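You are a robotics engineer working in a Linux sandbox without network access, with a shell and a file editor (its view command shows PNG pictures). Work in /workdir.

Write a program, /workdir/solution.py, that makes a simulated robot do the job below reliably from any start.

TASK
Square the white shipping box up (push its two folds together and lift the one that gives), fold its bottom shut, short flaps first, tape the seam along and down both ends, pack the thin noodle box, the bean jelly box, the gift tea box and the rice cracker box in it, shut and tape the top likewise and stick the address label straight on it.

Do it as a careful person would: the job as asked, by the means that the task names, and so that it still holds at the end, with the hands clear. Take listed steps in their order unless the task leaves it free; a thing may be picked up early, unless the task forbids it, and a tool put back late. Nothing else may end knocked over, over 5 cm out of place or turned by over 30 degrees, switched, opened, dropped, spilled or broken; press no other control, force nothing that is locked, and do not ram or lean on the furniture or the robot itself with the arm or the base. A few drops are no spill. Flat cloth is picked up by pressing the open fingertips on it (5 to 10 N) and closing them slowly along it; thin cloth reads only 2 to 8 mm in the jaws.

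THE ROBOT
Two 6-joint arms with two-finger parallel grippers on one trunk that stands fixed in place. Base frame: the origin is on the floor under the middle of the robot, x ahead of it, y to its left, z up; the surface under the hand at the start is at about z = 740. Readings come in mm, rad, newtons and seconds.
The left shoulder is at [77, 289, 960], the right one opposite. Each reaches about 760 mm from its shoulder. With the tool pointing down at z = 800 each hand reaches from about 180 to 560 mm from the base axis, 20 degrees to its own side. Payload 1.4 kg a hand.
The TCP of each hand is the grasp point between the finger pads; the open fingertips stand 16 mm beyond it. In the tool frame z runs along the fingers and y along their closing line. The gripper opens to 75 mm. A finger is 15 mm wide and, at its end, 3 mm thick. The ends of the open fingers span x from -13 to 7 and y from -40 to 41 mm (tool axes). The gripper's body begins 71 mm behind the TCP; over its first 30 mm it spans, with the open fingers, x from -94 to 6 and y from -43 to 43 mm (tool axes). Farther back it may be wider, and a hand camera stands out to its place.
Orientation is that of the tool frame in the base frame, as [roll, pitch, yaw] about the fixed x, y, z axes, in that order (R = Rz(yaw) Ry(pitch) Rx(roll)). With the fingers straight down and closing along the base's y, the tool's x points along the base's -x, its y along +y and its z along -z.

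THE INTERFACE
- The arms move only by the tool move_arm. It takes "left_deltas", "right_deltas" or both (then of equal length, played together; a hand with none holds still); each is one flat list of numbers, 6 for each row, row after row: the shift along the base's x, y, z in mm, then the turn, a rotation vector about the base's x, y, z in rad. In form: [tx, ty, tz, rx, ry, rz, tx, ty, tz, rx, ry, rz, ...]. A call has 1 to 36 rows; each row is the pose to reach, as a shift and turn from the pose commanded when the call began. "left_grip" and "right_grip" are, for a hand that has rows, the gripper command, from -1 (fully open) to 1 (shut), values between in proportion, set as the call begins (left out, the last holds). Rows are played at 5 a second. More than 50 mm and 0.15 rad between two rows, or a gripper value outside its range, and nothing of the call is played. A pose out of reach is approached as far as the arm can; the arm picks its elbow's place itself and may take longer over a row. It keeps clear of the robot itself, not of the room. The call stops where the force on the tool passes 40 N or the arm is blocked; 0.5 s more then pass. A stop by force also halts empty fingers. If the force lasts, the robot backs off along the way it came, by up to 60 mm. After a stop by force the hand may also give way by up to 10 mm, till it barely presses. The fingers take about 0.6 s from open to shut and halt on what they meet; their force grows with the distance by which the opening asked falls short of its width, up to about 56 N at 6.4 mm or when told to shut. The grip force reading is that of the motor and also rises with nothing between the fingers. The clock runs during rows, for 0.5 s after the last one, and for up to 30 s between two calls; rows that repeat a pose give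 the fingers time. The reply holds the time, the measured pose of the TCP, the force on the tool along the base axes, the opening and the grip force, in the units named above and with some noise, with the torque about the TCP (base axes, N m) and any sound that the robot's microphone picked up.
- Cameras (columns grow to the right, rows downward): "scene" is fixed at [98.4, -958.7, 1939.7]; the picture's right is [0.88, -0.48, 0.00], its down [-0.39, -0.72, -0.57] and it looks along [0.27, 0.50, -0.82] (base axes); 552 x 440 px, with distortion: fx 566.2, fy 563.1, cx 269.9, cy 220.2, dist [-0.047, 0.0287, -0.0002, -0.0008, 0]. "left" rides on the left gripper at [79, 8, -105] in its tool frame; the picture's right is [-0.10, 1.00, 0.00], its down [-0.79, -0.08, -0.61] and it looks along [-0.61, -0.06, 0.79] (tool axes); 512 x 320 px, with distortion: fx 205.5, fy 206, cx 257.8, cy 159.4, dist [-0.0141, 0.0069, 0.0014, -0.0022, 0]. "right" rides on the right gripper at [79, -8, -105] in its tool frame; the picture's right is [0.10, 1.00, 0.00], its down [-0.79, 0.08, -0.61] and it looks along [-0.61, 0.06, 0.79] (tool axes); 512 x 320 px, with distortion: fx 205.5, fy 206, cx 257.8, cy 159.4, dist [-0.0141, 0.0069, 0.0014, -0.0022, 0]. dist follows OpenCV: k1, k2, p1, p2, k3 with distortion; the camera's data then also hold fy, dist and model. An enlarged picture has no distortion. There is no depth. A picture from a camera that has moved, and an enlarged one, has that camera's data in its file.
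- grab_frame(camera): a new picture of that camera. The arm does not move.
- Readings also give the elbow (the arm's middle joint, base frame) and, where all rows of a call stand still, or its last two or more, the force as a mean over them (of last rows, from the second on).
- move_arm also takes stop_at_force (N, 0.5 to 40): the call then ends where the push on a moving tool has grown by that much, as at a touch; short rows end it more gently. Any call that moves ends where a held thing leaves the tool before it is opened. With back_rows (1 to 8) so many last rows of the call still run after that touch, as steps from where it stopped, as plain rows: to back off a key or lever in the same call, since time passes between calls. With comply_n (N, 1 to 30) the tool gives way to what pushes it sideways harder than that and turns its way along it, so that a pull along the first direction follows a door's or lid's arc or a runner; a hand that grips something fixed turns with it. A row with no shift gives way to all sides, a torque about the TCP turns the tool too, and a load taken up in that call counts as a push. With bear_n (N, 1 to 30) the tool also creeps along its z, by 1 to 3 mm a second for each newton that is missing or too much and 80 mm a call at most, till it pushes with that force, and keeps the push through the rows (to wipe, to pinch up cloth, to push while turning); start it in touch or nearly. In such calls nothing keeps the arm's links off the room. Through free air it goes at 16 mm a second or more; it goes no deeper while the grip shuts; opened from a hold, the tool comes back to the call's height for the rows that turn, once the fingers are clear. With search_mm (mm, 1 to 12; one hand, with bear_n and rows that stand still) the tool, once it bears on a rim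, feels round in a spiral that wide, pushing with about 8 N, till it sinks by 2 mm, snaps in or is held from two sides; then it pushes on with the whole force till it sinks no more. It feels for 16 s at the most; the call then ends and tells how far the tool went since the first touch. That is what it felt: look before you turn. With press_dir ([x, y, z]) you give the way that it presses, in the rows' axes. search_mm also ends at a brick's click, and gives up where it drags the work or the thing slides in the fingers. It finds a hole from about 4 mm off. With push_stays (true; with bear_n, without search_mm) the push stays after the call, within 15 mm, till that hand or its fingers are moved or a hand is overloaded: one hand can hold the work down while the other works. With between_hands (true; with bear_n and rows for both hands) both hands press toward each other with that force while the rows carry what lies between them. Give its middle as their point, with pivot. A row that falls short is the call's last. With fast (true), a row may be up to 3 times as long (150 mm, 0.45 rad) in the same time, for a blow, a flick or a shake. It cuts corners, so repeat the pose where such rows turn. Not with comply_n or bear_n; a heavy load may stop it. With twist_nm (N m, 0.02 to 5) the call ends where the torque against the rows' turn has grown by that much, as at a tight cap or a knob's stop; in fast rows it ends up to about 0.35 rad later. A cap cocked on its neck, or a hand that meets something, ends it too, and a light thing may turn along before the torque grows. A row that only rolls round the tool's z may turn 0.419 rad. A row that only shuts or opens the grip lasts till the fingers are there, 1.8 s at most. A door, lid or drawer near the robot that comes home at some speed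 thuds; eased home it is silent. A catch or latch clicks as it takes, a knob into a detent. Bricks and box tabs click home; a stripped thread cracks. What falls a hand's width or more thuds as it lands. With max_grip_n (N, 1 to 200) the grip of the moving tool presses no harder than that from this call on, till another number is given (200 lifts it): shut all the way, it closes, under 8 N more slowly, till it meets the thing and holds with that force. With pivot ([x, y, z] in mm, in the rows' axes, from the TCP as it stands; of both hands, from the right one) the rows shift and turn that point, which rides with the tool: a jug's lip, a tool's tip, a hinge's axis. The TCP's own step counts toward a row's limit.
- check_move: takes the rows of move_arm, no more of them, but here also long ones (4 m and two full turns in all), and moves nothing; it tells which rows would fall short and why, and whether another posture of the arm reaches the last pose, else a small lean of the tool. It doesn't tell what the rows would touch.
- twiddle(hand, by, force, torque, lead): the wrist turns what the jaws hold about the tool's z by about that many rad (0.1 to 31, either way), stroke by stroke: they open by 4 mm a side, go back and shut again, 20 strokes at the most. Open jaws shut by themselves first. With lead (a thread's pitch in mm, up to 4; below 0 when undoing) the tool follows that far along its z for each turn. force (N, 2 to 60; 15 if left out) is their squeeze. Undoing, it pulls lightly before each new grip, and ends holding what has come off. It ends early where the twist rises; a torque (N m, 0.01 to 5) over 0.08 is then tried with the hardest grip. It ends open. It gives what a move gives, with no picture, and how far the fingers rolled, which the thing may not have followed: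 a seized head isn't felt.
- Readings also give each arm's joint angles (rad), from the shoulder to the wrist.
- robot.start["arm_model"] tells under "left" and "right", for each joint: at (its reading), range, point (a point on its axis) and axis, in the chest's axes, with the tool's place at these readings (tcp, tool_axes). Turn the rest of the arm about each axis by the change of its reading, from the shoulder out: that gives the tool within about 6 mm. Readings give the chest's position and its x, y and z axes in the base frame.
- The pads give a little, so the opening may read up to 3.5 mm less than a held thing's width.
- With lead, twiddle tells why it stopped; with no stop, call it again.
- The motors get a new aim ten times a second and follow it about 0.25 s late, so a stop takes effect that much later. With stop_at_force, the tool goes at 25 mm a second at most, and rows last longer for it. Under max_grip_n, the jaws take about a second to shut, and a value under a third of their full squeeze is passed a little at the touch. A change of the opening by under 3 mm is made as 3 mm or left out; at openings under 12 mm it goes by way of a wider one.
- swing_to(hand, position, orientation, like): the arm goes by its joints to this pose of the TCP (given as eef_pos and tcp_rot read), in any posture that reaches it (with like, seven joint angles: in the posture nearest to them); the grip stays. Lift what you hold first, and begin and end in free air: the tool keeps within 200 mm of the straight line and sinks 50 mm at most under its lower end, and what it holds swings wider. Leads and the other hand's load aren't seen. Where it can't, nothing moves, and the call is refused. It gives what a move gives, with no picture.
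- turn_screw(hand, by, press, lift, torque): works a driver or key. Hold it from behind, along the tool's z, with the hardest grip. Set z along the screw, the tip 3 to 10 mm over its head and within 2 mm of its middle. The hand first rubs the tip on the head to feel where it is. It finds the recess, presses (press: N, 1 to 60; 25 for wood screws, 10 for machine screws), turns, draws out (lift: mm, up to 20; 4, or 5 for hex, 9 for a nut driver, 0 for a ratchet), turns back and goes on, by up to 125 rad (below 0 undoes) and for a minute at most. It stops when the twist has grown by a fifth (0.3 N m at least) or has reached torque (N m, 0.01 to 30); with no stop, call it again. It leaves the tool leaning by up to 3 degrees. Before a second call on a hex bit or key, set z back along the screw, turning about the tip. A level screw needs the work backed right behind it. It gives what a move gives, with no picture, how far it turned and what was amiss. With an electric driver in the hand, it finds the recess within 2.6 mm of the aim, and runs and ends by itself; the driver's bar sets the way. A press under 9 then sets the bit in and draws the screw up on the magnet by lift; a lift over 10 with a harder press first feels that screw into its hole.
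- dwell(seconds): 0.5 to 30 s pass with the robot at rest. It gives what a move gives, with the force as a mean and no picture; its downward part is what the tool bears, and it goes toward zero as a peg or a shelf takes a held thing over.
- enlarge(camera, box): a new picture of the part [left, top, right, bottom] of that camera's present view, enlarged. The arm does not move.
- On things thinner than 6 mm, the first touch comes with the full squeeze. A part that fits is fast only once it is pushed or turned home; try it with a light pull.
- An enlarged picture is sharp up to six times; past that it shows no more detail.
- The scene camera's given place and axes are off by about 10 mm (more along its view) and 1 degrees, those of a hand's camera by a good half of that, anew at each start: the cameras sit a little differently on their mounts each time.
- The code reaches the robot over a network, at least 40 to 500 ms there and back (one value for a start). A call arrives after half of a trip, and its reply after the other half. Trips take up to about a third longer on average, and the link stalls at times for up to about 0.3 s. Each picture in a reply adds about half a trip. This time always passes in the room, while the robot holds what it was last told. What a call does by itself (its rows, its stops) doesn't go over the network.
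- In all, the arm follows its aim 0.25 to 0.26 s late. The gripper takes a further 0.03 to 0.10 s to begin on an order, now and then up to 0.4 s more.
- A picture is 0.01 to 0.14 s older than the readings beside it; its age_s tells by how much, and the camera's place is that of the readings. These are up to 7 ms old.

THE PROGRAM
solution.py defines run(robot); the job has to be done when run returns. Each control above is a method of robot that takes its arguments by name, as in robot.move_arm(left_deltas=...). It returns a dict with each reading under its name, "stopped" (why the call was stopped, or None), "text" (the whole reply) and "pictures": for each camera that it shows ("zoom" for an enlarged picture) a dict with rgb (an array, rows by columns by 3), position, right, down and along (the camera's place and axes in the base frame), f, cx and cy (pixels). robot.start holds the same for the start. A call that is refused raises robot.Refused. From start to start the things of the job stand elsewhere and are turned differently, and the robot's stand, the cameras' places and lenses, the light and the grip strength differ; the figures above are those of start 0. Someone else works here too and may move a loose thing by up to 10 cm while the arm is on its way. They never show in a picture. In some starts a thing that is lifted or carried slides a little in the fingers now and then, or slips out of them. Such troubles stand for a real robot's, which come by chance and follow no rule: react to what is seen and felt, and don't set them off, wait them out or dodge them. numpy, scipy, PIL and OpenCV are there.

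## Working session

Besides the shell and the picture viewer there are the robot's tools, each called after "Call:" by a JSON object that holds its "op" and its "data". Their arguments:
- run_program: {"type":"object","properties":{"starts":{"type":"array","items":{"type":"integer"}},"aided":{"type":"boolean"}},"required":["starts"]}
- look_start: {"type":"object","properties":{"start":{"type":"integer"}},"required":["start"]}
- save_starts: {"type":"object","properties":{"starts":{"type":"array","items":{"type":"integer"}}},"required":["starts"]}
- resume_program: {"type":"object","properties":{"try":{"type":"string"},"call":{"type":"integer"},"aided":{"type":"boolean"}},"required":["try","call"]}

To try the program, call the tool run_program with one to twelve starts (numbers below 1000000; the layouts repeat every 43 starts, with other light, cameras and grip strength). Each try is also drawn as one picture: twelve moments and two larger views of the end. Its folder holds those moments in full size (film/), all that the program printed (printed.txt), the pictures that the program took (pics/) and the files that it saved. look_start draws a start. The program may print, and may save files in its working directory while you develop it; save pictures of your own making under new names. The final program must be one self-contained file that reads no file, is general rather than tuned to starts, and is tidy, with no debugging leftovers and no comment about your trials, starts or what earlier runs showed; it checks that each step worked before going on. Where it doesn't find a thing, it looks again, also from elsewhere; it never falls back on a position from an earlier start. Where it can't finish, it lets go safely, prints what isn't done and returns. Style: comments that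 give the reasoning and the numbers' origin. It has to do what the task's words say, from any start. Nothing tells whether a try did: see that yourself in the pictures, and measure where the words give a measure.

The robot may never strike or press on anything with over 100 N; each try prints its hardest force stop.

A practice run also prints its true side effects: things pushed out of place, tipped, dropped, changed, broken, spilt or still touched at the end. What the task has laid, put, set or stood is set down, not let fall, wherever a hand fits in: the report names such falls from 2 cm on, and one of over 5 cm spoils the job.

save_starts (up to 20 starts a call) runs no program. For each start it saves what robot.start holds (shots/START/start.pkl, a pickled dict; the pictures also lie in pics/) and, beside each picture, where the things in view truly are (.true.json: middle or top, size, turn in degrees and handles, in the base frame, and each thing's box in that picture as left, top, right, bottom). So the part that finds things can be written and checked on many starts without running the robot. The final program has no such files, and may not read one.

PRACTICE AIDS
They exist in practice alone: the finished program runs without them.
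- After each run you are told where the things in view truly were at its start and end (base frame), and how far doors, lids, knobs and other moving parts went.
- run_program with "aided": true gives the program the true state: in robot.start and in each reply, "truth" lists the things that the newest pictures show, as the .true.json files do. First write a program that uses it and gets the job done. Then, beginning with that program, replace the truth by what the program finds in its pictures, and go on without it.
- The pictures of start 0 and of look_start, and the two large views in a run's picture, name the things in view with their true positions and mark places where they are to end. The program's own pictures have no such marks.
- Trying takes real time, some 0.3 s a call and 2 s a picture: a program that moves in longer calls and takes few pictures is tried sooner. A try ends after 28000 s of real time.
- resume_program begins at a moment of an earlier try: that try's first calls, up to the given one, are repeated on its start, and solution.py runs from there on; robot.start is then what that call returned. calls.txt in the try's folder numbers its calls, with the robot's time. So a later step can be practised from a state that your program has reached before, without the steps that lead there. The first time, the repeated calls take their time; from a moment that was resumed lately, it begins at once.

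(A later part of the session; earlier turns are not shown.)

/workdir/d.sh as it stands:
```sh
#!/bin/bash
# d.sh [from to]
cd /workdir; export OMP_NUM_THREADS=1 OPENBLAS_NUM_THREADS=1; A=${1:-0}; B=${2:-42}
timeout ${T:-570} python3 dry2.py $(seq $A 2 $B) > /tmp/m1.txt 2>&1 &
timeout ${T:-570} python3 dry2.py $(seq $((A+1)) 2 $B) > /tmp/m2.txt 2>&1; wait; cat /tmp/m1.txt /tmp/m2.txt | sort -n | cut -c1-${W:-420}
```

```bash
cd /workdir && cat src/steps2.py
```

```text
from steps1 import *


class Flaps:
    """Poses of the hands at the flaps of the upright carton; the top of `box` is where the flaps lie when shut."""

    def __init__(self, box):
        self.box, self.u, self.v = box, box.u, box.v
        self.low_left = tool(-Z + 1.54 * box.u + 0.14 * box.v, -Z)      # leaning 57 degrees, for the left arm's reach

    def upright(self, lean):
        return turn(self.u, lean) @ tool(-Z, -self.v)

    def short(self, h, angle, push=0.0, off=0.0, up=0.0):
        """A hand at its short flap: the left one with shut fingers, the right one with the outer of its open fingers.

        From 45 degrees on the tips slide toward the crease, so that their friction holds the light carton down."""
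        out = SIDE[h] * self.u
        along, normal = cosd(angle) * Z - sind(angle) * out, cosd(angle) * out + sind(angle) * Z
        tip = self.box.at(0, -14, up - 5.5) + LONG / 2 * out + np.interp(angle, [45, 90], [70, 62]) * along + (off + 2) * normal
        if h == 'left':
            return (*by_tip(tip + 4 * normal, self.low_left), -push * normal)
        return (*by_tip(tip - 37.5 * out, self.upright(np.interp(angle, [0, 90], [20, 10]))), -push * normal)

    def bridge(self, up, push=0.0, along=0.0):
        """The open right hand in the middle, one finger on each short flap."""
        return (*by_tip(self.box.at(along, -14, up - 3.5), self.upright(10 + max(0, up) / 8)), -push * Z)

    def slanted(self, lean, out):
        return turn(self.u, out) @ tool(-sind(lean) * self.u - cosd(lean) * Z, Z)

    def long_held(self, side, angle, back=0.0, down=0.0):
        """The left hand holding a long flap (side -1: the near one) by its left end."""
        fold = turn(side * self.u, angle)
        R = fold @ tool(sind(82) * self.u - cosd(82) * Z, -Z)
        return self.box.at(0, side * 87, -2) + fold @ (66 * Z - 103 * self.u) - back * R[:, 2], R, -down * Z

    def on_near(self, up, push, across):
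        return (*by_tip(self.box.at(50, across, 2.5 + up), self.slanted(25, 25)), -push * Z)

    def on_both(self, up, push=0.0, across=0.0, along=-78.0, angle=90.0):
        """The left hand, half open, one finger on either side of the seam; it pushes square to a far flap at this angle."""
        lean = 55 + 9 * cosd(angle)                                     # flatter where it is high, for the arm's reach
        return (*by_tip(self.box.at(along, across, 4.5 + up), tool(sind(lean) * self.u - cosd(lean) * Z, -Z)),
                -push * (cosd(angle) * self.v + sind(angle) * Z))

    def on_far(self, angle, push, off=0.0):
        """As on_both, the far finger 68 mm from the crease of the far flap."""
        return self.on_both(68 * cosd(angle) + off * sind(angle), push, 68 * (1 - sind(angle)) + off * cosd(angle), -78 - 12 * cosd(angle), angle)


class Closing(Opening):
    # ------------------------------------------------------------ folding

    def straighten(self, state, place):
        """Sets the carton square on its place, held by two adjoining flaps: sheared by 7 degrees, it would buckle under the folding."""
        def gripping(h, lean, pose, shear, off=0.0, up=0.0):
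            box = Block(pose, state.size + up * Z)
            if h == 'left':
                return box.at(-65 - 87 * sind(shear), -87 * cosd(shear), off - 16), tool(sind(lean) * box.u - cosd(lean) * Z, -Z)
            return box.at(LONG / 2, 0, off - 22), turn(Z, -shear) @ Flaps(box).upright(lean)

        def way(h, shear):
            here, there = (self.box.pose, self.shear), (place, shear)
            leaning = lambda lean: [gripping(h, lean, *w) for w in ((*here, 60), here, (*here, 0, 4), (*there, 0, 4), there)]
            leans = (52, 60, 42, 32, 68) if h == 'left' else (30, 20, 10, 40)
            return leaning(*self.choose(h, lambda lean: leaning(lean)[1:], [(lean,) for lean in leans], 0.05))

        for slack in (1, 1.2, 1.4, 1.7, 2):
            self.find_box(state)
            miss = np.abs(np.r_[self.box.pose - place, self.shear])
            if (miss < slack * vec(12, 12, 4, 2.5)).all():
                return
            ways = {h: way(h, -1) for h in HANDS}
            if miss[2] > 20 or self.room('left', ways['left'][1:]) < -0.03:         # the right hand alone brings it near first
                ways = {'right': way('right', self.shear)}
            self.swing(**{h: self.in_reach(h, w[0]) for h, w in ways.items()}, grip={h: -0.2 for h in ways})
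            self.move(**{h: w[1] for h, w in ways.items()}, speed=60)
            self.move(**{h: w[1] for h, w in ways.items()}, hold=4, grip={h: 1 for h in ways}, max_grip_n=200)
            self.note('straighten', *map(self.gap, ways))  #dev
            if min(map(self.gap, ways)) > 1.5:                          # each has its flap
                self.move(**{h: w[2:] for h, w in ways.items()}, speed=50, spin=0.2)
                self.box = Block(place, state.size)
            self.move(**{h: self.goal(h) for h in ways}, hold=3, grip={h: 0 for h in ways})
            self.move(**{h: self.in_reach(h, raised(self.goal(h), 60)) for h in ways})
            self.rest()
        raise Trouble('the carton does not stay square on its place')

    def fold_short_flaps(self):
        """A flap needs about 4 N, far more than the carton's friction bears, so both are folded at once and alike."""
        at = Flaps(self.box)
        both = lambda *ways: {h: [at.short(h, *w) for w in ways] for h in HANDS}
        self.swing(left=at.short('left', 0, 0, 70)[:2], right=at.short('right', 0, 0, 110, 35)[:2], grip={'left': 1, 'right': -1})
        self.move(**both((0, 0, 25, 35), (0, 0, 15)))
        self.settle(**{h: at.short(h, 0, 0, 15) for h in HANDS}, within=2, tries=1)
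        self.move(**both((0,), (8, 2), (25, 2.7)), speed=40)
        self.move(**both((45, 3.3), (65, 4)), speed=50)
        self.move(**both((80, 4.5), (94, 4.5)), speed=50)
        push = 4.5
        while push < 9 and self.tip('left')[2] > at.box.at(0)[2] - 1:   # the right finger has to pass over this flap
            push += 0.7
            self.move(left=at.short('left', 94, push))
        # Friction keeps the sliding hand 3 mm back, and the empty carton follows it by about 9 mm. Sunk 20 mm, the fingers'
        # wedges still hold both flaps if they are 6 mm off the middle; each further try aims a little differently.
        middle = (-12 if self.goods else -3) + next(self.aims)
        self.move(right=at.bridge(2, 3, middle - 4), speed=40)
        self.move(right=at.bridge(-20, 5, middle), speed=40)
        self.move(left=[at.short('left', 70, 0, 5), at.short('left', 40, 0, 60)], speed=80)
        self.note('bridge', push, self.tip('right') - at.box.at(0), look='left')  #dev

    def hold_short_flaps(self):
        """Where the near long flap already keeps the short ones in, the right hand comes down on them from above."""
        at, middle = Flaps(self.box), next(self.aims) / 2
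        self.swing(right=at.bridge(120, 0, middle)[:2], grip={'right': -1})
        self.move(right=at.bridge(30, 0, middle), speed=80)
        self.settle(right=at.bridge(30, 0, middle)[:2])
        self.move(right=[at.bridge(8, 0, middle), at.bridge(-20, 5, middle)], speed=40)

    def press_near_flap(self, at):
        self.swing(right=at.on_near(100, 0, -70)[:2], grip={'right': 1})
        self.move(right=[at.on_near(*w) for w in ((75, 0, -62), (55, 2, -52), (25, 5, -42), (0, 11, -38))], speed=50)

    def bend_long_flap(self, side, rests=0):
        """Gripped and turned about its crease, the flap does not push the carton away. Returns False if it is missed or jams.

        It jams on short flaps that stand up by 6 degrees, so the right hand holds them down: itself, or with the near flap."""
        at = Flaps(self.box)
        self.move(left=at.long_held(side, rests, 70), grip={'left': -0.2})
        if side > 0:
            self.press_near_flap(at)
        self.move(left=at.long_held(side, rests), speed=60)
        self.grip('left', 1, max_grip_n=200)
        self.note('long flap', side, self.gap('left'), self.pose('left')[0] - self.goal('left')[0])  #dev
        bends, angles = self.gap('left') > 1.5, np.linspace(rests, 35, 4)
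        if bends:
            self.move(left=[at.long_held(side, a, 0, 3) for a in angles[1:]], spin=0.4)
            self.note('bent', self.pose('left')[0] - self.goal('left')[0], truth=True)  #dev
            bends = (self.pose('left')[0] - self.goal('left')[0])[2] < 8           # a jammed flap holds the hand up
            if not bends:
                self.move(left=[at.long_held(side, a) for a in angles[2::-2]])
        if not bends:
            self.grip('left', 0)
            self.move(left=at.long_held(side, rests, 70))
        self.move(right=[at.bridge(0), at.bridge(120)] if side < 0 else [at.on_near(0, 0, -38), at.on_near(100, 0, -65)], speed=100)
        self.rest('right')
        if bends:
            self.move(left=[at.long_held(side, a, 0, 3) for a in (50, 64, 75)], spin=0.4)
            self.move(left=[at.long_held(side, a, 0, 1) for a in (60, 42)])
            self.grip('left', 0)
            self.move(left=at.long_held(side, 42, 70))
        return bends

    def square_up(self, state):
        self.straighten(state, self.station)
        self.aims = cycle((0, 5, -5))
        self.near_rests = 0                                             # the near long flap's angle; once bent it springs back to 30

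    def fold_flaps(self, shut):
        """Folds the short flaps of the standing carton in, and the long ones half over them."""
        for _ in range(5):
            if self.box.size[2] > shut.size[2]:
                self.box = Block(self.box.pose, shut.size)
            else:
                self.spin(shut, -90)
            if self.near_rests:
                self.hold_short_flaps()
            else:
                self.fold_short_flaps()
            done = self.bend_long_flap(-1, self.near_rests)
            if done:
                self.near_rests = 30
                done = self.bend_long_flap(1)
            self.rest()
            if done:
                return
        raise Trouble('the long flaps do not fold over the short ones')

    def lid_is_flat(self, at):
        """Whether the pressing left hand has sunk as far as the shut flaps let it, and stays on the seam."""
        miss = self.tip('left') - at.box.at(0)
        self.note('pressed', miss @ at.v, miss[2])  #dev
        return miss[2] < 0.5 and abs(miss @ at.v) < 11

    def press_flaps(self):
        """Presses the half-bent long flaps flat. The left hand stays on them. Returns False, the hands at rest, if they do not lie flat."""
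        at = Flaps(self.box)
        self.swing(left=self.in_reach('left', at.on_both(105, 0, 45, -90, 30)), grip={'left': 0})
        self.press_near_flap(at)
        self.move(left=[at.on_far(*w) for w in ((28, 0, 12), (36, 1), (50, 3), (64, 4.5), (77, 6), (90, 10))], speed=50)
        across = 0.0
        for _ in range(3):                                              # the far flap's slope pushes the soft arm aside
            miss = (self.tip('left') - at.box.at(0)) @ at.v
            if abs(miss) < 4:
                break
            across -= miss
            self.move(left=at.on_both(0, 10, across), speed=40)
        self.move(left=at.on_both(0, 20, across / 2), right=at.on_near(0, 0, -38))
        self.move(right=at.on_near(90, 0, -60))
        self.rest('right')
        if self.lid_is_flat(at):
            return True
        self.move(left=[at.on_both(0), at.on_far(60, 0), at.on_far(36, 0, 25)], speed=60)
        self.rest('left')
        return False

    def hold_flaps(self, taped):
        """Puts the left hand on the seam, where it also keeps the carton from sliding under the gun."""
        if not taped:
            return self.press_flaps()
        at = Flaps(self.box)
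        self.swing(left=self.in_reach('left', at.on_both(55)), grip={'left': 0})
        self.move(left=[at.on_both(0), at.on_both(0, 20)], speed=80)
        return True

    # ------------------------------------------------------------ taping

    def fetch_gun(self):
        for _ in range(4):
            if self.room('right', [TAPING.lying(self.gun)]) < 0:
                self.shift_gun([self.parking])
            if self.take_gun(TAPING):
                self.arm['right'].works_at = TAPING.in_tool(TAPING.ROLLER)
                self.move(right=self.above('right', TAPING.lying(self.gun), 175), speed=80)
                return
        raise Trouble('the tape gun cannot be picked up')

    def park_gun(self):
        self.bring_gun(TAPING, self.parking)
        self.rest('right')

    def stroke(self):
        """Lays tape from about 50 mm down the right end over the top, to 25 mm short of the left end, and cuts it."""
        box, at = self.box, Flaps(self.box)
        u, end = box.u, -95
        gun = lambda along, up, lean, push=0 * Z: TAPING.rolling(box.at(along, 0, up), u, lean, push)
        self.swing(right=gun(190, -30, 25)[:2])
        self.note('gun up', truth=True, look='right')  #dev
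        low = -52 if box.size[2] > 150 else -47                         # on the shut carton, clear of the bottom's tape
        self.move(right=gun(150, low, 25), speed=60)
        self.settle(right=gun(150, low, 25)[:2])
        self.move(right=gun(134, low, 25), speed=30)
        # 6.5 N make the tape stick, 9 N would tip the carton; the roller goes wide round the corner so as not to catch it.
        self.move(right=[gun(134, low, 25, -6.5 * u), gun(134, -5, 25, -6.5 * u), gun(134, 8, 25, -4 * u), gun(132, 22, 25, -1 * u)], speed=25)
        self.move(right=[gun(118, 22, 15), gun(108, 17, 10), gun(105, 14, 5, -5 * Z), gun(20, 12, 0, -7 * Z)], speed=35)
        self.move(left=[at.on_both(0), at.on_both(35), at.on_both(50, along=-220)])
        self.rest('left')
        self.move(right=gun(end, 12, 0, -7 * Z), speed=40)
        self.move(right=[gun(end, 12, lean, -6 * Z) for lean in (15, 25, 32, 38)], spin=0.25, hold=2)     # tipping it cuts the tape
        self.move(right=[gun(end, 12, 35), gun(end, 60, 20), gun(220, 60, 15)], speed=120)

    def turn_by(self, by):
        """Turns the carton and slides it to the station, pinched between the fingertips by two opposite walls.

        The left hand's wall has to face between 55 and 152 degrees, or the arms cross; so the turn may fall short of `by`."""
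        box = self.box
        n = max((box.u, box.v, -box.u, -box.v), key=lambda d: d @ turn(Z, 107 if by < 0 else 80) @ X)
        by = max(by, 55 - heading(n))
        half = LONG / 2 + 2 if abs(n @ box.u) > 0.9 else WIDE / 2 + 4
        # The tips' friction turns the empty carton. The packed one takes about 0.45 N m, so they also push toward the leading corners.
        pinch, lever = (6, 0) if self.goods else (9, np.clip(-by / 8, -1, 1) * half / 5)
        shift = Block(self.station, box.size).c - box.c

        def at(h, lean, s, off=0.0, up=0.0, push=0.0):
            out = turn(Z, s * by) @ n * -SIDE[h]
            p = box.at(0, 0, -22) + s * shift + half * out + lever * cross(out, Z)
            p, R = against(p, out, self.outward(h, p, lean, None if h == 'left' else -out), box.at(0)[2])
            return p + off * out + up * Z, R, -push * out

        def way(h, lean):
            return ([at(h, lean, 0, 18, 50), at(h, lean, 0, 18), at(h, lean, 0, -3)] + [at(h, lean, s, push=pinch) for s in np.linspace(0, 1, 7)]
                    + [at(h, lean, 1), at(h, lean, 1, 18), at(h, lean, 1, 18, 50)])

        ways = {h: way(h, *self.choose(h, lambda lean: way(h, lean), [(lean,) for lean in leans]))
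                for h, leans in (('left', (40, 50, 60, 70)), ('right', (0, 10, 20, 30, 40)))}
        self.note('turn_by', by, [round(np.degrees(np.arccos(-w[0][1][2, 2]))) for w in ways.values()])  #dev
        self.swing(**{h: w[0][:2] for h, w in ways.items()}, grip={'left': 1, 'right': 1})
        self.move(**{h: w[1:] for h, w in ways.items()}, speed=70)
        self.rest()
        self.box = Block((*self.station[:2], box.yaw + by), box.size)

    def spin(self, state, yaw, further=0, slack=1.0):
        """Brings the carton to the station at this yaw, clockwise unless it is just past it, and by `further` degrees more."""
        self.box = Block((*self.box.pose[:2], yaw + further + wrap(self.box.yaw - yaw - 60, 180) + 60), state.size)
        for attempt in range(8):
            self.find_box(state, WALLS[state])
            by, allowed = yaw - self.box.yaw, slack * (1 + attempt / 6)
            if abs(by) < 4.5 * allowed and np.linalg.norm(self.box.pose[:2] - self.station[:2]) < 14 * allowed:
                return
            self.turn_by(by)
        raise Trouble('the carton does not turn as it should')

    def taped(self):
        """Where the hands at rest see tape: down the right end, on the right and left halves of the seam, and down the left end."""
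        box, views = self.box, self.look()

        def brown(places, normal):
            points = np.array([[box.at(along, across, up) for across in (-13, 13)] for along, up in places])
            samples = [view.sample(BROWN, points) for view in views if (view.place - points[0, 0]) @ normal > 20]
            strongest = np.fmax.reduce(np.concatenate(samples + [np.full((len(places), 1), np.nan)], 1), 1)
            self.note('   brown', np.round(strongest, 2).tolist())  #dev
            return not (strongest < 0.15).any()                         # what is hidden counts for nothing

        ends = [brown([(side * 123.5, up) for up in (-12, -28)], side * box.u) for side in (1, -1)]
        halves = [brown([(side * along, 0) for along in range(0, 111, 18)], Z) for side in (1, -1)]
        return ends[0], halves[0], halves[1], ends[1]

    def tape(self, state):
        """The gun reaches only the right end, so the seam gets two overlapping strips, with a half turn between them."""
        self.shift_gun([self.parking])
        further = 0
        for _ in range(8):
            self.spin(state, -90, further)
            right_end, right, left, left_end = self.taped()
            self.note('strip', right_end, right, left, left_end, truth=True)  #dev
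            self.save(f'strip{state.size[2]:.0f}_{self.calls}')  #dev
            further = 180 * (right_end and right)
            if further and left and left_end:
                return
            if not further and self.hold_flaps(left):
                self.fetch_gun()
                self.stroke()
                self.park_gun()
        raise Trouble('the tape does not stick all along the seam')

    # ------------------------------------------------------------ turning over

    def stand_up(self):
        """From the tube to standing on its top flaps, the bottom flaps up."""
        biases = cycle((5, 2.5, 7))                                     # about 4 mm off either way, the pinch shears the tube
        for attempt in range(6):
            if self.find_box(TUBE, STANDING) is STANDING:
                return
            if self.shear > 7 + attempt:                                # the fingertips would slide on its leaning ends
                self.square_again()
            else:
                self.tumble((-33, 35), 193, 168, -50, self.uneven + 0.5 * self.shear + next(biases))
        raise Trouble('the carton does not stand up')

    def turn_over(self):
        for _ in range(6):
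            state = self.find_box(BOTTOM_UP, LYING, OPEN)
            if state is OPEN:
                return
            self.tumble(*(((-60, 117), 200, 148, 15) if state is BOTTOM_UP else ((3, 40), 113, 92, -48)))
        raise Trouble('the carton does not tip over')
```

```bash
cd /workdir && cat src/survey.py; (T=1500 ./d.sh > /tmp/dry_a.txt 2>&1 &)
```

```text
from vision import *

# ---------------------------------------------------------------- the job

# Joint angles (degrees) at which a hand is out of the other's way and its camera shows the working place.
WATCH = {'left': (-15, -20, 95, 70, 70, -45), 'right': (-55, 10, 85, 70, 45, -100)}
# Postures, all 120 mm or more over the table, that turn every joint widely and between them show the whole table.
TOUR = {'left': [(-65, 5, 115, 45, 40, -100), (10, 25, 145, -60, 55, -80), (10, 10, 115, -10, 45, -85), (5, -20, 150, 10, 90, -45),
                 (40, 0, 125, 40, 130, -100), (25, 20, 95, 55, 120, -70), (10, 50, 25, 70, 85, -60), (10, 50, 60, 70, 50, -20),
                 (10, 5, 135, 15, 35, 70), (10, 15, 120, 70, 70, 15), (-50, 30, 105, 75, 55, -35), (5, 20, 110, 75, 40, -95)],
        'right': [(-35, 15, 160, -65, 70, -70), (-35, 0, 160, -50, 55, -70), (-15, 45, 80, 40, 145, -90), (-15, 15, 100, 60, 130, -95),
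                  (50, 20, 120, 70, 110, -15), (55, 35, 100, 35, 145, -100), (50, -5, 150, -10, 135, 90), (30, 35, 75, 75, 105, 90),
                  (-50, 20, 130, 75, 45, 65), (-30, 30, 100, 65, 50, 95), (-20, 15, 130, 65, 35, -55), (-45, 45, 70, 60, 35, -95)]}

# Further postures from which to look for a thing that the hands at rest do not see; the last shows all of the gun's side of the table.
ASIDE = {'left': [(10, -15, 85, 65, 100, -50), (10, 25, 60, 70, 70, -20)],
         'right': [(-25, -10, 75, 65, 80, -85), (-45, 30, 50, 70, 100, 0), (-60, 0, 90, 65, 110, -40)]}


class Block:
    """Something box-shaped on the table. u is its long axis, v = z x u."""

    def __init__(self, pose, size, floor=0.0):
        self.pose, self.c, self.yaw, self.size = vec(*pose[:3]), vec(pose[0], pose[1], TABLE + floor), pose[2], vec(*size)
        self.u, self.v = turn(Z, self.yaw).T[:2]

    def at(self, along, across=0.0, up=0.0):
        """A point measured from the middle of the top."""
        return self.c + along * self.u + across * self.v + (self.size[2] + up) * Z

    def distance(self, points):
        d = np.abs((points - self.c) @ np.c_[self.u, self.v, Z]) - self.size * [0.5, 0.5, 1]
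        return np.linalg.norm(np.maximum(d, 0), axis=-1) + np.minimum(d.max(-1), 0)

    def is_like(self, other):
        """Whether two looks can have shown the same thing unmoved: the two hands' ideas of a place differ by up to 15 mm."""
        return np.linalg.norm(self.c - other.c) < 20 and abs(self.yaw - other.yaw) < 6 and (self.size == other.size).all()

    def outline(self):
        s = np.linspace(-0.5, 0.5, 11)
        rim = np.array([(a, b) for a in s for b in s if max(abs(a), abs(b)) == 0.5]) * self.size[:2]
        return self.c + rim @ np.array([self.u, self.v])


def part_of(pose, offset, size):
    """The block that lies at `offset` in the frame of a thing with this pose."""
    return Block(np.r_[pose[:2] + turn(Z, pose[2])[:2, :2] @ offset, pose[2]], size)


def flat_block(pose):
    return part_of(pose, (85, 0), (416, 274, 14))


class Survey(Robot):
    def __init__(self, robot):
        super().__init__(robot)
        self.box = None
        self.held = {}                  # for a hand that carries something: its name, and how to put it back
        self.slant = None               # while the left hand holds the label: the angle of the fingers to it
        self.lost = None                # what has slipped out of a hand or gone from its place, and is still to be found
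        self.strayed = set()            # what has slipped out or been missed at any time, and so may lie anywhere and on its side

    def look(self, *hands):
        views = []
        for h in hands or HANDS:
            picture = self.call('grab_frame', camera=h)['pictures'][h]
            views.append(View(picture, h, self.arm, {k: self.joints(k) for k in HANDS}, {k: self.gap(k) for k in HANDS}))
        return views

    def rest(self, *hands):
        hands = hands or HANDS
        self.swing(**{h: np.radians(WATCH[h]) for h in hands}, hold=1, grip={h: 1 for h in hands})
        for h in hands:
            self.make_sure(h)

    def tour(self):
        views = []
        for h in HANDS:
            for posture in TOUR[h]:
                self.swing(**{h: np.radians(posture)}, hold=2)
                views += self.look(h)
            self.rest(h)
        return views

    def survey(self):
        """Calibrates the arms on the flat carton and finds everything on the table."""
        self.rest()
        for _ in range(3):                      # again if the carton was moved meanwhile
            views = self.look()
            wide = lambda view: [pose for yaw in range(-135, 225, 90)
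                                 for pose in search(FLAT, [view], grid((420, -180), 260, 14), range(yaw, yaw + 90, 6), slack=9)]
            first = max((best_match(FLAT, [view], wide(view), **UNCALIBRATED) for view in views), key=lambda m: m.score)
            views += self.tour()
            pose, agreed = calibrate(self.arm, views, first.pose[:3])
            if all(sum(view.hand == h for view in agreed) >= 8 for h in HANDS):
                break
        else:
            raise Trouble('the flat carton is not to be seen')
        self.take_stock(pose, views)

    def take_stock(self, flat, views):
        self.flat = flat
        self.edge = table_edge(views, flat)
        self.free_to = flat_block(flat).outline()[:, 0].max()           # beyond this x, the instruction card may stand
        self.gun = self.home = self.find_gun(views)
        self.label = self.find_label(views)
        self.goods = {name: self.find_item(name, views) for name in GOODS}

    def find(self, what, finder, views, good=0.5):
        """The match that finder(views) gives; where it is not sure, the hands look from elsewhere."""
        for more in (self.look, self.look_aside, None):
            match = finder(views)
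            self.note('   find', what, match and (match.pose[:4], match.hits, int(match.seen), round(match.score)))  #dev
            if shows(match, 20, good):
                return match
            if more:
                self.rest()
                views = more()
        raise Trouble(f'{what} is not to be seen')

    def look_aside(self):
        views = self.look()
        for h in HANDS:
            for posture in ASIDE[h]:
                self.swing(**{h: np.radians(posture)}, hold=2)
                views += self.look(h)
            self.rest(h)
        return views

    def find_flat(self, views):
        return self.find('the flat carton', lambda views: around(FLAT, views, self.flat, 0.75), views, 0.65).pose[:3]

    def match_gun(self, views):
        yaws, left = (range(0, 360, 8), self.station[1] + 150) if 'gun' in self.strayed else (range(-60, 91, 8), -330)
        views = [view for view in views if view.hand == 'right']        # the left hand sees it only from afar and behind the carton
        return locate(GUN, views, 40, yaws, reach=125, allowed=lambda p: p[1] < left)

    def find_gun(self, views):
        return self.find('the tape gun', self.match_gun, views).pose[:3]

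    def see_gun(self):
        """Looks at the gun from over it. The left hand may be holding the flaps, so a search has to wait till it has let go."""
        views = self.look('right')
        match = nearby(GUN, views, self.gun, 0.55) or self.match_gun(views)
        self.note('   find the tape gun', match and (match.pose[:4], match.hits, int(match.seen), round(match.score)))  #dev
        if not shows(match, 20, 0.5):
            self.lost = 'gun'
            raise Trouble('the tape gun is not where it was')
        self.gun = match.pose[:3]

    def gun_has_moved(self):
        """A last look from just over the gun. It shows only a part of it, so another pose has to fit plainly better to count."""
        views = self.look('right')
        known, best = Match(GUN, views, self.gun), around(GUN, views, self.gun, 0.6)
        self.note('   last look', known.pose[:3] - self.gun, known.hits, int(known.seen), best.pose[:3] - self.gun, round(best.score - known.score))  #dev
        if best.share < 0.5 or best.score < known.score + 5 or np.abs(wrap(best.pose[:3] - self.gun)).max() < 12:
            return False
        self.gun = best.pose[:3]
        return True

    def find_label(self, views, near=None):
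        anywhere = lambda views: locate(LABEL, views, 75, range(-60, 61, 8), RED, 70, lambda p: p[0] > 380 and -250 < p[1] < 330)
        return self.find('the label', lambda views: (near is not None and nearby(LABEL, views, near, 0.55)) or anywhere(views), views).pose[:3]

    def match_item(self, name, views, near=None):
        sides = {False, name in self.strayed}
        outside = lambda p: p[0] > self.edge and p[1] > -330 and (not self.box or self.box.distance(vec(p[0], p[1], TABLE)) > 0)
        matches = [nearby(Item(name, side, near.c[2] - TABLE), views, near.pose, 0.55) for side in sides] if near else []
        if not any(matches):
            shapes = [Item(name, side) for side in sides]
            matches = [locate(shape, views, shape.size[2] / 2, range(0, 180, 12), allowed=outside) for shape in shapes]
        return max(filter(None, matches), key=lambda match: match.score, default=None)

    def find_item(self, name, views):
        match = self.find('the ' + name, lambda views: self.match_item(name, views), views)
        return Block(match.pose, match.shape.size)

    def follow(self, name, views):
        """Notes where these views show the item. Returns whether they show it plainly."""
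        match = self.match_item(name, views, self.goods[name])
        self.note('   follow', name, match and (match.pose[:3], match.shape.size, match.hits, int(match.seen), round(match.score)))  #dev
        plain = shows(match, 20, 0.5)
        if plain or name in self.strayed and shows(match, 12, 0.35):    # half hidden, it is still a better guess than the old place
            self.goods[name] = Block(match.pose, match.shape.size, match.shape.floor)
        return plain

    def check_goods(self, views):
        """Follows the goods that have moved; for the others, what a nearer look told is kept. Returns whether any has."""
        before = dict(self.goods)
        for name, item in before.items():
            self.follow(name, views)
            if self.goods[name].is_like(item):
                self.goods[name] = item
        moved = [(name, item.pose, self.goods[name].pose) for name, item in before.items() if self.goods[name] is not item]  #dev
        if moved: self.note('   MOVED', moved)  #dev
        return self.goods != before

    def find_box(self, *states):
        """Finds the carton, and returns which of these states it is in."""
        def finder(views):
            near = [nearby(state, views, self.box.pose, 0.42, state.shears) for state in states]
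            if not any(near) or max(match.score for match in near if match) < 35:
                near = [around(state, views, self.box.pose, 0.42, state.shears, 170 if len(views) < 3 else 320) for state in states]
            return max(filter(None, near), key=lambda match: match.score)

        self.note('box', truth=True)  #dev
        match = self.find('the carton', finder, self.look(), 0.3)            # half-folded flaps hide many of its edges
        self.box, self.shear = Block(match.pose, match.shape.size), match.pose[3]
        return match.shape
```

```bash
cd /workdir && cat src/vision.py
```

```text
from core import *


# ---------------------------------------------------------------- seeing

def colour(hue, width=22.0):
    """A channel that is high where a picture has a strong colour of this hue (degrees)."""
    def channel(rgb):
        r, g, b = np.moveaxis(rgb / (rgb.max(2, keepdims=True) + 15), 2, 0)
        x, y = r - (g + b) / 2, 0.866 * (g - b)
        ahead, beside = x * cosd(hue) + y * sind(hue), y * cosd(hue) - x * sind(hue)
        return np.maximum(ahead - 0.4 * np.abs(beside) / np.tan(np.radians(width)), 0)
    return channel


def white(rgb):
    """Brightness on a log scale, so that an edge is as strong in any exposure."""
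    return np.log(rgb.min(2) + 25)


def dark(rgb):
    return -np.log(rgb.max(2) + 25)


RED, BROWN, GREEN, BLUE, PURPLE = colour(0, 14), colour(28, 16), colour(120, 30), colour(215), colour(272)


class View:
    """A hand camera's picture without its distortion, and where it was truly taken."""

    def __init__(self, picture, hand, arms, joints, gaps):
        self.hand, self.arms, self.joints, self.gaps = hand, arms, joints, gaps
        self.focus, self.centre = vec(picture['f'], picture.get('fy', picture['f'])), vec(picture['cx'], picture['cy'])
        lens = np.array([[self.focus[0], 0, self.centre[0]], [0, self.focus[1], self.centre[1]], [0, 0, 1]])
        flat = lambda image: cv2.undistort(image.astype(np.float32), lens, np.array(picture.get('dist', np.zeros(5)), float))
        self.covered = flat(np.ones(picture['rgb'].shape[:2])) > 0.99
        rgb = cv2.GaussianBlur(flat(picture['rgb']), (0, 0), 0.7)
        grey = rgb[(rgb.min(2) > 0.7 * rgb.max(2)) & (rgb.min(2) > 70)].sum(0) + 1      # table, card and walls
        self.rgb = (rgb * grey.mean() / grey).astype(np.float32)
        p, R = arms[hand].chain(joints[hand])[:2]
        axes = Rotation.from_matrix(np.c_[picture['right'], picture['down'], picture['along']]).as_matrix()
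        self.mount = R.T @ (picture['position'] - p), R.T @ axes
        self.sag = arms[hand].sag(joints[hand])
        self.images = {}
        self.update()

    def image(self, channel):
        if channel not in self.images:
            self.images[channel] = np.float32(channel(self.rgb))
        return self.images[channel]

    def camera(self, error):
        p, R = self.arms[self.hand].true_pose(self.joints[self.hand], error, self.sag)
        return p + R @ (self.mount[0] + self.mount[1] @ error[11:14]), R @ self.mount[1] @ expm(error[14:17])

    def update(self):
        """Takes over the arms' present calibration, and masks out what the robot hides."""
        self.place, self.axes = self.camera(self.arms[self.hand].error)
        hidden = np.uint8(~self.covered)
        for h, arm in self.arms.items():
            for part in arm.parts(self.joints[h], self.gaps[h])[:3 if h == self.hand else None]:
                rim = (part[:, None, :3] + (part[:, 3:, None] + 5) * np.vstack([self.axes.T, -self.axes.T])).reshape(-1, 3)
                rim = rim[(rim - self.place) @ self.axes[:, 2] > 15]
                if len(rim) > 2:
                    cv2.fillConvexPoly(hidden, cv2.convexHull(np.int32(self.project(rim).clip(-4000, 4000))), 1)
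        hidden[[0, -1]] = hidden[:, [0, -1]] = 1
        self.clear = cv2.dilate(hidden, np.ones((5, 5))) == 0

    def project(self, points, camera=None):
        place, axes = camera or (self.place, self.axes)
        local = (points - place) @ axes
        return local[..., :2] / np.maximum(local[..., 2:], 1) * self.focus + self.centre

    def on_level(self, pixels, height):
        """The points at this height that these pixels show."""
        rays = np.c_[(pixels - self.centre) / self.focus, np.ones(len(pixels))] @ self.axes.T
        return self.place + rays * (height - self.place[2]) / np.minimum(rays[:, 2:], -1e-3)

    def index(self, pixels):
        rows, columns = self.clear.shape
        return np.clip(pixels[..., 1] + 0.5, 0, rows - 1).astype(int), np.clip(pixels[..., 0] + 0.5, 0, columns - 1).astype(int)

    def detail(self, p):
        """How well the view shows the surroundings of a place on the table."""
        points = p + np.array([(a, b, 0) for a in (-50, 0, 50) for b in (-50, 0, 50)])
        sight = p - self.place
        shown = self.clear[self.index(self.project(points))].mean() * (sight @ self.axes[:, 2] > 30)
        return shown ** 2 * abs(sight[2]) / np.linalg.norm(sight) ** 3

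    def sample(self, channel, points):
        """The channel's value at these points; nan where the view does not show them."""
        at = self.index(self.project(points))
        return np.where(self.clear[at], self.image(channel)[at], np.nan)

    def edge_distances(self, channel):
        """For each of 16 directions, the distance (px) to the nearest edge that rises that way."""
        dx, dy = (cv2.Sobel(cv2.GaussianBlur(self.image(channel), (0, 0), 0.7), cv2.CV_32F, *d) for d in ((1, 0), (0, 1)))
        edges = (cv2.Canny(np.int16(1000 * dx), np.int16(1000 * dy), 130, 200, L2gradient=True) > 0) & self.clear
        angle = np.degrees(np.arctan2(dy, dx))
        return np.array([cv2.distanceTransform(np.uint8(~(edges & (np.abs(wrap(angle - 22.5 * k)) < 20))), cv2.DIST_L2, 3)
                         for k in range(16)]).clip(0, 99)

    def outline(self, points, along, inward, faces):
        """Where a shape's edge points lie in the picture, their normals there, and which of them can be seen."""
        pixels = self.project(points)
        step = self.project(points + along) - pixels
        length = np.linalg.norm(step, axis=-1, keepdims=True) + 1e-9
        normal = step[..., ::-1] * [-1, 1] / length
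        normal *= np.where(((self.project(points + inward) - pixels) * normal).sum(-1, keepdims=True) < 0, -1, 1)
        sight = self.place - points
        a, b = ((sight * face).sum(-1) > 0 for face in faces)
        seen = (a ^ b) & (sight @ self.axes[:, 2] < -25) & self.clear[self.index(pixels)]
        return pixels, normal, seen

    def edges_near(self, shape, pose, reach):
        """The strongest edge within `reach` px of each of the shape's points: which points, where, normals, strengths, how many are in view."""
        pixels, normal, seen = self.outline(*shape.at(pose))
        steps = np.arange(-reach - 1, reach + 1.01, 0.5)
        lines = pixels[:, None] + steps[:, None] * normal[:, None]
        beside = normal[:, None, ::-1] * [1.5, -1.5]
        image = self.image(shape.channel)
        profile = sum(map_coordinates(image, np.moveaxis(lines + k * beside, 2, 0)[::-1], order=1, mode='nearest') for k in (-1, 0, 1)) / 3
        rise = (profile[:, 2:] - profile[:, :-2]) * self.clear[self.index(lines[:, 1:-1])]
        peak = (rise[:, 1:-1] >= rise[:, :-2]) & (rise[:, 1:-1] > rise[:, 2:])
        best = np.argmax(peak * rise[:, 1:-1] * np.exp(-(steps[2:-2] / reach) ** 2), 1) + 1
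        a, b, c = (rise[np.arange(len(best)), best + k] for k in (-1, 0, 1))
        offset = steps[best + 1] + 0.25 * np.clip((a - c) / np.minimum(a - 2 * b + c, -1e-9), -2, 2)
        found = np.flatnonzero(seen & (b > 0.025) & (b >= np.maximum(a, c)))
        return found, (pixels + offset[:, None] * normal)[found], normal[found], b[found], seen.sum()


class Shape:
    """A thing's edges as points in its own frame, whose origin lies `floor` mm over the table.

    An edge is (start, end, normal of one face, normal of the other, direction into the thing). It is seen where
    just one of the faces looks at the camera, and there the channel rises into the thing."""
    wide_shears = (0,)
    sunk = 0                    # how far off its height may seem to be (mm)

    def __init__(self, channel, edges, step, leans=1, floor=0.0):
        self.channel, self.leans, self.floor, rows = channel, leans, floor, []
        for a, b, *directions in np.array(edges, float):
            n = max(1, round(np.linalg.norm(b - a) / step))
            rows += [(a + (b - a) * (k + 0.5) / n, unit(b - a), *directions) for k in range(n)]
        self.rows = np.array(rows).transpose(1, 0, 2)

    def at(self, pose):
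        """pose: x, y, yaw and, if given, shear, height, roll and pitch (mm, degrees)."""
        x, y, yaw, shear, height, roll, pitch = np.r_[pose, np.zeros(7 - len(pose))]
        frame = np.eye(3)
        frame[[0, self.leans], self.leans] = sind(shear), cosd(shear)
        frame = turn(Z, yaw) @ turn(X, roll) @ turn(Y, pitch) @ frame
        points, along, inward = self.rows[[0, 1, 4]] @ frame.T
        return points + vec(x, y, TABLE + self.floor + height), along, inward, self.rows[2:4] @ np.linalg.inv(frame)


def cuboid(size, foot=(0, 0, 0)):
    """The edges of a cuboid whose underside's middle is at `foot`."""
    half, edges = vec(*size) / 2, []
    middle = vec(*foot) + half * Z
    for along, first, second in ((X, Y, Z), (Y, Z, X), (Z, X, Y)):
        for a in (first, -first):
            for b in (second, -second):
                edges.append((middle + (a + b - along) * half, middle + (a + b + along) * half, a, b, -(a + b)))
    return edges


def border(*corners):
    """The edges of a level patch along these corners, which go round it counterclockwise."""
    corners = np.array(corners, float)
    return [(a, b, Z, -Z, unit(cross(Z, b - a))) for a, b in zip(corners, corners[1:])]


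def search(shape, views, places, yaws, slack=5.0, shears=(0,)):
    """The poses of the grid that lay the shape's edges on those of the pictures best, within `slack` px; the best first."""
    places = np.c_[places, np.zeros(len(places))]
    turns = [(yaw, shear) for yaw in yaws for shear in shears]
    scores = np.zeros((len(turns), len(places)))
    for view in views:
        distances = view.edge_distances(shape.channel)
        for score, turned in zip(scores, turns):
            points, *rest = shape.at((0, 0, *turned))
            pixels, normal, seen = view.outline(points + places[:, None], *rest)
            direction = np.rint(np.arctan2(normal[..., 1], normal[..., 0]) * 8 / np.pi).astype(int) % 16
            match = np.maximum(1 - (distances[(direction, *view.index(pixels))] / slack) ** 2, 0)
            score += (seen * (match - 0.3)).sum(1)              # 0.3: what a wrong pose finds by chance
    best = []
    for k in np.argsort(-scores, axis=None)[:400]:
        pose = np.r_[places[k % len(places), :2], turns[k // len(places)]]
        if len(best) < 4 and all(np.abs(pose - other).max() > 17 for other in best):
            best.append(pose)
    return best


def grid(centre, reach, step):
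    steps = np.arange(-(reach // step), reach // step + 1) * step
    return np.array([(centre[0] + a, centre[1] + b) for a in steps for b in steps if np.hypot(a, b) <= reach + step / 2])


class Match:
    """A shape's pose, refined on the pictures. spread: how far each of the pose's numbers may plausibly be off."""

    def __init__(self, shape, views, pose, spread=(15, 15, 8), reaches=(7, 4, 2.5)):
        self.shape, self.views = shape, views
        free = np.flatnonzero(spread)
        start = np.r_[pose, np.zeros(7 - len(pose))]
        scale = np.eye(7)[free] * np.array(spread)[free, None]
        x = np.zeros(len(free))
        for reach in reaches:
            self.edges = [view.edges_near(shape, start + x @ scale, reach) for view in views]
            x = least_squares(lambda x: np.r_[self.misses(start + x @ scale), x], x, loss='cauchy', f_scale=reach / 3.5, max_nfev=12).x
        self.pose = start + x @ scale
        hit = np.abs(self.misses(self.pose)) < 1.2
        self.hits, self.seen = int(hit.sum()), sum(e[4] for e in self.edges)
        self.share = self.hits / max(self.seen, 1)
        self.score = hit @ np.minimum(np.concatenate([e[3] for e in self.edges]) / 0.07, 1) - 0.3 * self.seen      # shadows have soft edges

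    def misses(self, pose, cameras=None):
        points = self.shape.at(pose)[0]
        return np.concatenate([((view.project(points[found], cameras and cameras[k]) - pixels) * normal).sum(1)
                               for k, (view, (found, pixels, normal, *_)) in enumerate(zip(self.views, self.edges))])


def best_match(shape, views, poses, **options):
    return max((Match(shape, views, pose, **options) for pose in poses), key=lambda match: match.score)


def shows(match, hits, share):
    """Whether at least so many edge points, and that share of those in view, were found."""
    return match is not None and match.hits >= hits and match.share >= share


def nearby(shape, views, guess, good, shears=(0,)):
    """The shape within 30 mm and 9 degrees of the guess, if that share of its edges is found there."""
    poses = search(shape, views, grid(guess, 30, 6), guess[2] + np.arange(-9, 10, 3), 4, shears)
    match = best_match(shape, views, poses, spread=(15, 15, 8, max(shears), shape.sunk))
    return match if shows(match, 20, good) else None


def around(shape, views, guess, good, shears=(0,), reach=170):
    """The shape near the guess, or else as far from it as a push or a slip may have taken it."""
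    wide = lambda: search(shape, views, grid(guess, reach, 6 + reach / 40), guess[2] + np.arange(-45, 46, 5), 6, shape.wide_shears)
    return nearby(shape, views, guess, good, shears) or best_match(shape, views, wide(), spread=(15, 15, 8, max(shears)))


def locate(shape, views, height, yaws, channel=None, reach=45, allowed=lambda p: True):
    """Finds a coloured thing anywhere on the table: patches of its colour tell where to try its shape."""
    spots = []
    for view in views:
        strong = np.uint8((view.image(channel or shape.channel) > 0.2) & view.clear)
        _, _, stats, middles = cv2.connectedComponentsWithStats(cv2.morphologyEx(strong, cv2.MORPH_CLOSE, np.ones((5, 5))))
        for p, area in zip(view.on_level(middles[1:], TABLE + height), stats[1:, cv2.CC_STAT_AREA]):
            if 15 < area < 25000 and 170 < p[0] < 820 and -900 < p[1] < 500 and allowed(p):
                spots.append(p)
    spots, matches = np.array(spots), []
    while len(spots) and len(matches) < 4:
        near = np.linalg.norm(spots - spots[:, None], axis=2) < 35
        group = near[near.sum(1).argmax()]
        p, spots = spots[group].mean(0), spots[~group]
        close = sorted(views, key=lambda view: -view.detail(p))[:4]
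        matches.append(best_match(shape, close, search(shape, close, grid(p, reach, 7), yaws, slack=4)))
    return max((m for m in matches if allowed(m.pose)), key=lambda m: m.score, default=None)


def flat_carton():
    """The flaps of the flat carton's upper layer; the origin lies under the middle of the lower layer's long wall."""
    edges = []
    for left, right, end in ((-117, 47, 133), (53, 287, 137)):
        at = lambda along, across: (along, across, np.interp(along, [-120, 50], [7.5, 13.5]))
        edges += border(at(right, 56), at(right, end), at(left, end), at(left, 56))
        edges += border(at(left, -56), at(left, -end), at(right, -end), at(right, -56))
    return Shape(white, edges, 12)


def panel(middle, a, b, normal):
    """The edges of a rectangle that reaches by a and by b either way from its middle, seen from one side only."""
    return [(middle + side - along, middle + side + along, normal, 0 * Z, -unit(side)) for side, along in ((a, b), (-a, b), (b, a), (-b, a))]


class Carton(Shape):
    """The opened carton as white panels between dark slots and creases.

    axis: the way the tube runs; flaps: at which of its ends (-1, 1) the flaps still stand out;
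    lids: whether the other ends are shut, rather than left out of the shape."""

    def __init__(self, axis, flaps, lids=True):
        across = Y + Z - axis
        low, high = (137 if end in flaps else 52.3 for end in (-1, 1))
        self.size = 247 * X + 177 * across + (low + high) * axis
        middle, edges = self.size[2] / 2 * Z + (low - high) / 2 * axis, []
        for out, along, far, half, hinge in ((X, across, 123.5, 88.5, 47), (across, X, 88.5, 123.5, 50.5)):
            for n in (out, -out):
                edges += panel(middle + far * n, (half - 1) * along, (hinge - 1) * axis, n)
                for end in flaps:
                    edges += panel(middle + far * n + end * (hinge + 43.5) * axis, (half - 6.5) * along, 42.5 * axis, n)
        for end in {-1, 1} - set(flaps) if lids else ():
            edges += panel(middle + end * 52.3 * axis, 117 * X, 87 * across, end * axis)
        self.shears = (-12, 0, 12) if len(flaps) == 2 else (0,)
        super().__init__(white, edges, 16, leans=int(across.argmax()))


class Item(Shape):
    """One of the goods, upright or on its side, lying `floor` mm over the table."""
    sunk = 4                    # to a camera this close, the arm's error in height is several px

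    def __init__(self, name, on_side=False, floor=0.0):
        (length, width, height), channel = GOODS[name]
        self.size = (length, height, width) if on_side else (length, width, height)
        super().__init__(channel, cuboid(self.size), 8, floor=floor)


FLAT = flat_carton()
TUBE, STANDING, BOTTOM_UP = Carton(Y, (-1, 1)), Carton(Z, (-1, 1)), Carton(Z, (-1,))
LYING, OPEN, SHUT = Carton(Y, (-1,)), Carton(Z, (1,)), Carton(Z, ())
WALLS = {BOTTOM_UP: Carton(Z, (-1,), False), SHUT: Carton(Z, (), False)}        # for a carton with half-folded flaps
TUBE.wide_shears = (0, 20, 40, 60)                      # it may have sunk back toward flat
# The gun's blue handle and hub; its x points from the handle to the roller.
GUN = Shape(BLUE, cuboid((128, 22, 32), (-89.5, -18, 13))
            + border(*[(37.5 + 36.5 * cosd(a), 9 + 36.5 * sind(a), 55) for a in range(0, 361, 18)]), 10)
# The white of the label on its feeder; its x points to the red band, which takes the last 14 of its 114 mm.
LABEL = Shape(white, border((43, -38, 75), (43, 38, 75), (-57, 38, 75), (-57, -38, 75), (43, -38, 75)), 8)
# That band on the shut carton, in the label's frame; and by itself, drooping by 45 degrees from the hand that holds the label.
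BAND = Shape(RED, panel(50 * X, 7 * X, 38 * Y, Z), 4, floor=SHUT.size[2])
HANGING_BAND = Shape(RED, panel(0 * X, 7 * unit(X - Z), 38 * Y, X + Z), 4, floor=SHUT.size[2] + 22)
GOODS = {'thin noodle box': ((140, 48, 28), BLUE), 'bean jelly box': ((130, 40, 30), PURPLE),
         'gift tea box': ((100, 52, 40), GREEN), 'rice cracker box': ((90, 54, 40), BROWN)}

# What the makers' figures allow an arm's errors to be (see Arm.error).
ERRORS = np.r_[np.radians([1, 1, 1, 3, 3, 3, 0.7, 1.2]), 4, 3, 2, 5, 5, 7, np.radians([0.5, 0.5, 0.5])]
UNCALIBRATED = dict(spread=(30, 30, 10, 0, 15, 4, 4), reaches=(14, 9, 5, 2.5))


def calibrate(arms, views, guess):
    """Finds both arms' errors, and the flat carton's pose, from views of it. Returns the pose and the views that agree."""
    matches = []
    for view in views:          # at first each view finds the carton by itself, with all six freedoms
        poses = search(FLAT, [view], grid(guess, 90, 12), guess[2] + np.arange(-15, 16, 5), slack=9)
        matches.append(best_match(FLAT, [view], poses[:2], **UNCALIBRATED))
    matches = [m for m in matches if m.share > 0.7 and m.hits > 30]
    if not matches:
        return guess, []
    x = np.r_[np.zeros(34), np.median([m.pose[:3] for m in matches], 0)]
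    errors = lambda x: dict(zip(HANDS, x[:34].reshape(2, 17) * ERRORS))

    def misses(x):
        error = errors(x)
        return np.concatenate([m.misses(x[34:], [m.views[0].camera(error[m.views[0].hand])]) for m in matches])

    for scale in (6, 1.5, 0.8):
        # A view's points err together, so three px count as one standard deviation.
        robust = lambda r: np.sign(r) * scale * np.sqrt(np.log1p((r / scale) ** 2))
        x = least_squares(lambda x: np.r_[robust(misses(x)) / 2, x[:34]], x, max_nfev=12).x
        for h in HANDS:
            arms[h].error = errors(x)[h]
        for view in views:
            view.update()
        matches = [Match(FLAT, [view], x[34:], spread=(1, 1, 0.3), reaches=(scale + 2,)) for view in views]
        matches = [m for m in matches if m.share > 0.6 and m.hits > 15]
        if not matches:
            break
    return x[34:], [m.views[0] for m in matches]


def table_edge(views, flat):
    """The x of the table's near edge, which runs along y: nearer than that, the views show the brown floor."""
    xs = np.arange(120, flat[0], 3.0)
    points = np.array([[(x, y, TABLE) for y in range(-600, 200, 20)] for x in xs])
    brown = np.concatenate([view.sample(BROWN, points) for view in views], 1)
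    share = (brown > 0.15).sum(1) / (np.isfinite(brown).sum(1) + 1)
    return xs[share > 0.25].max(initial=xs[0])
```

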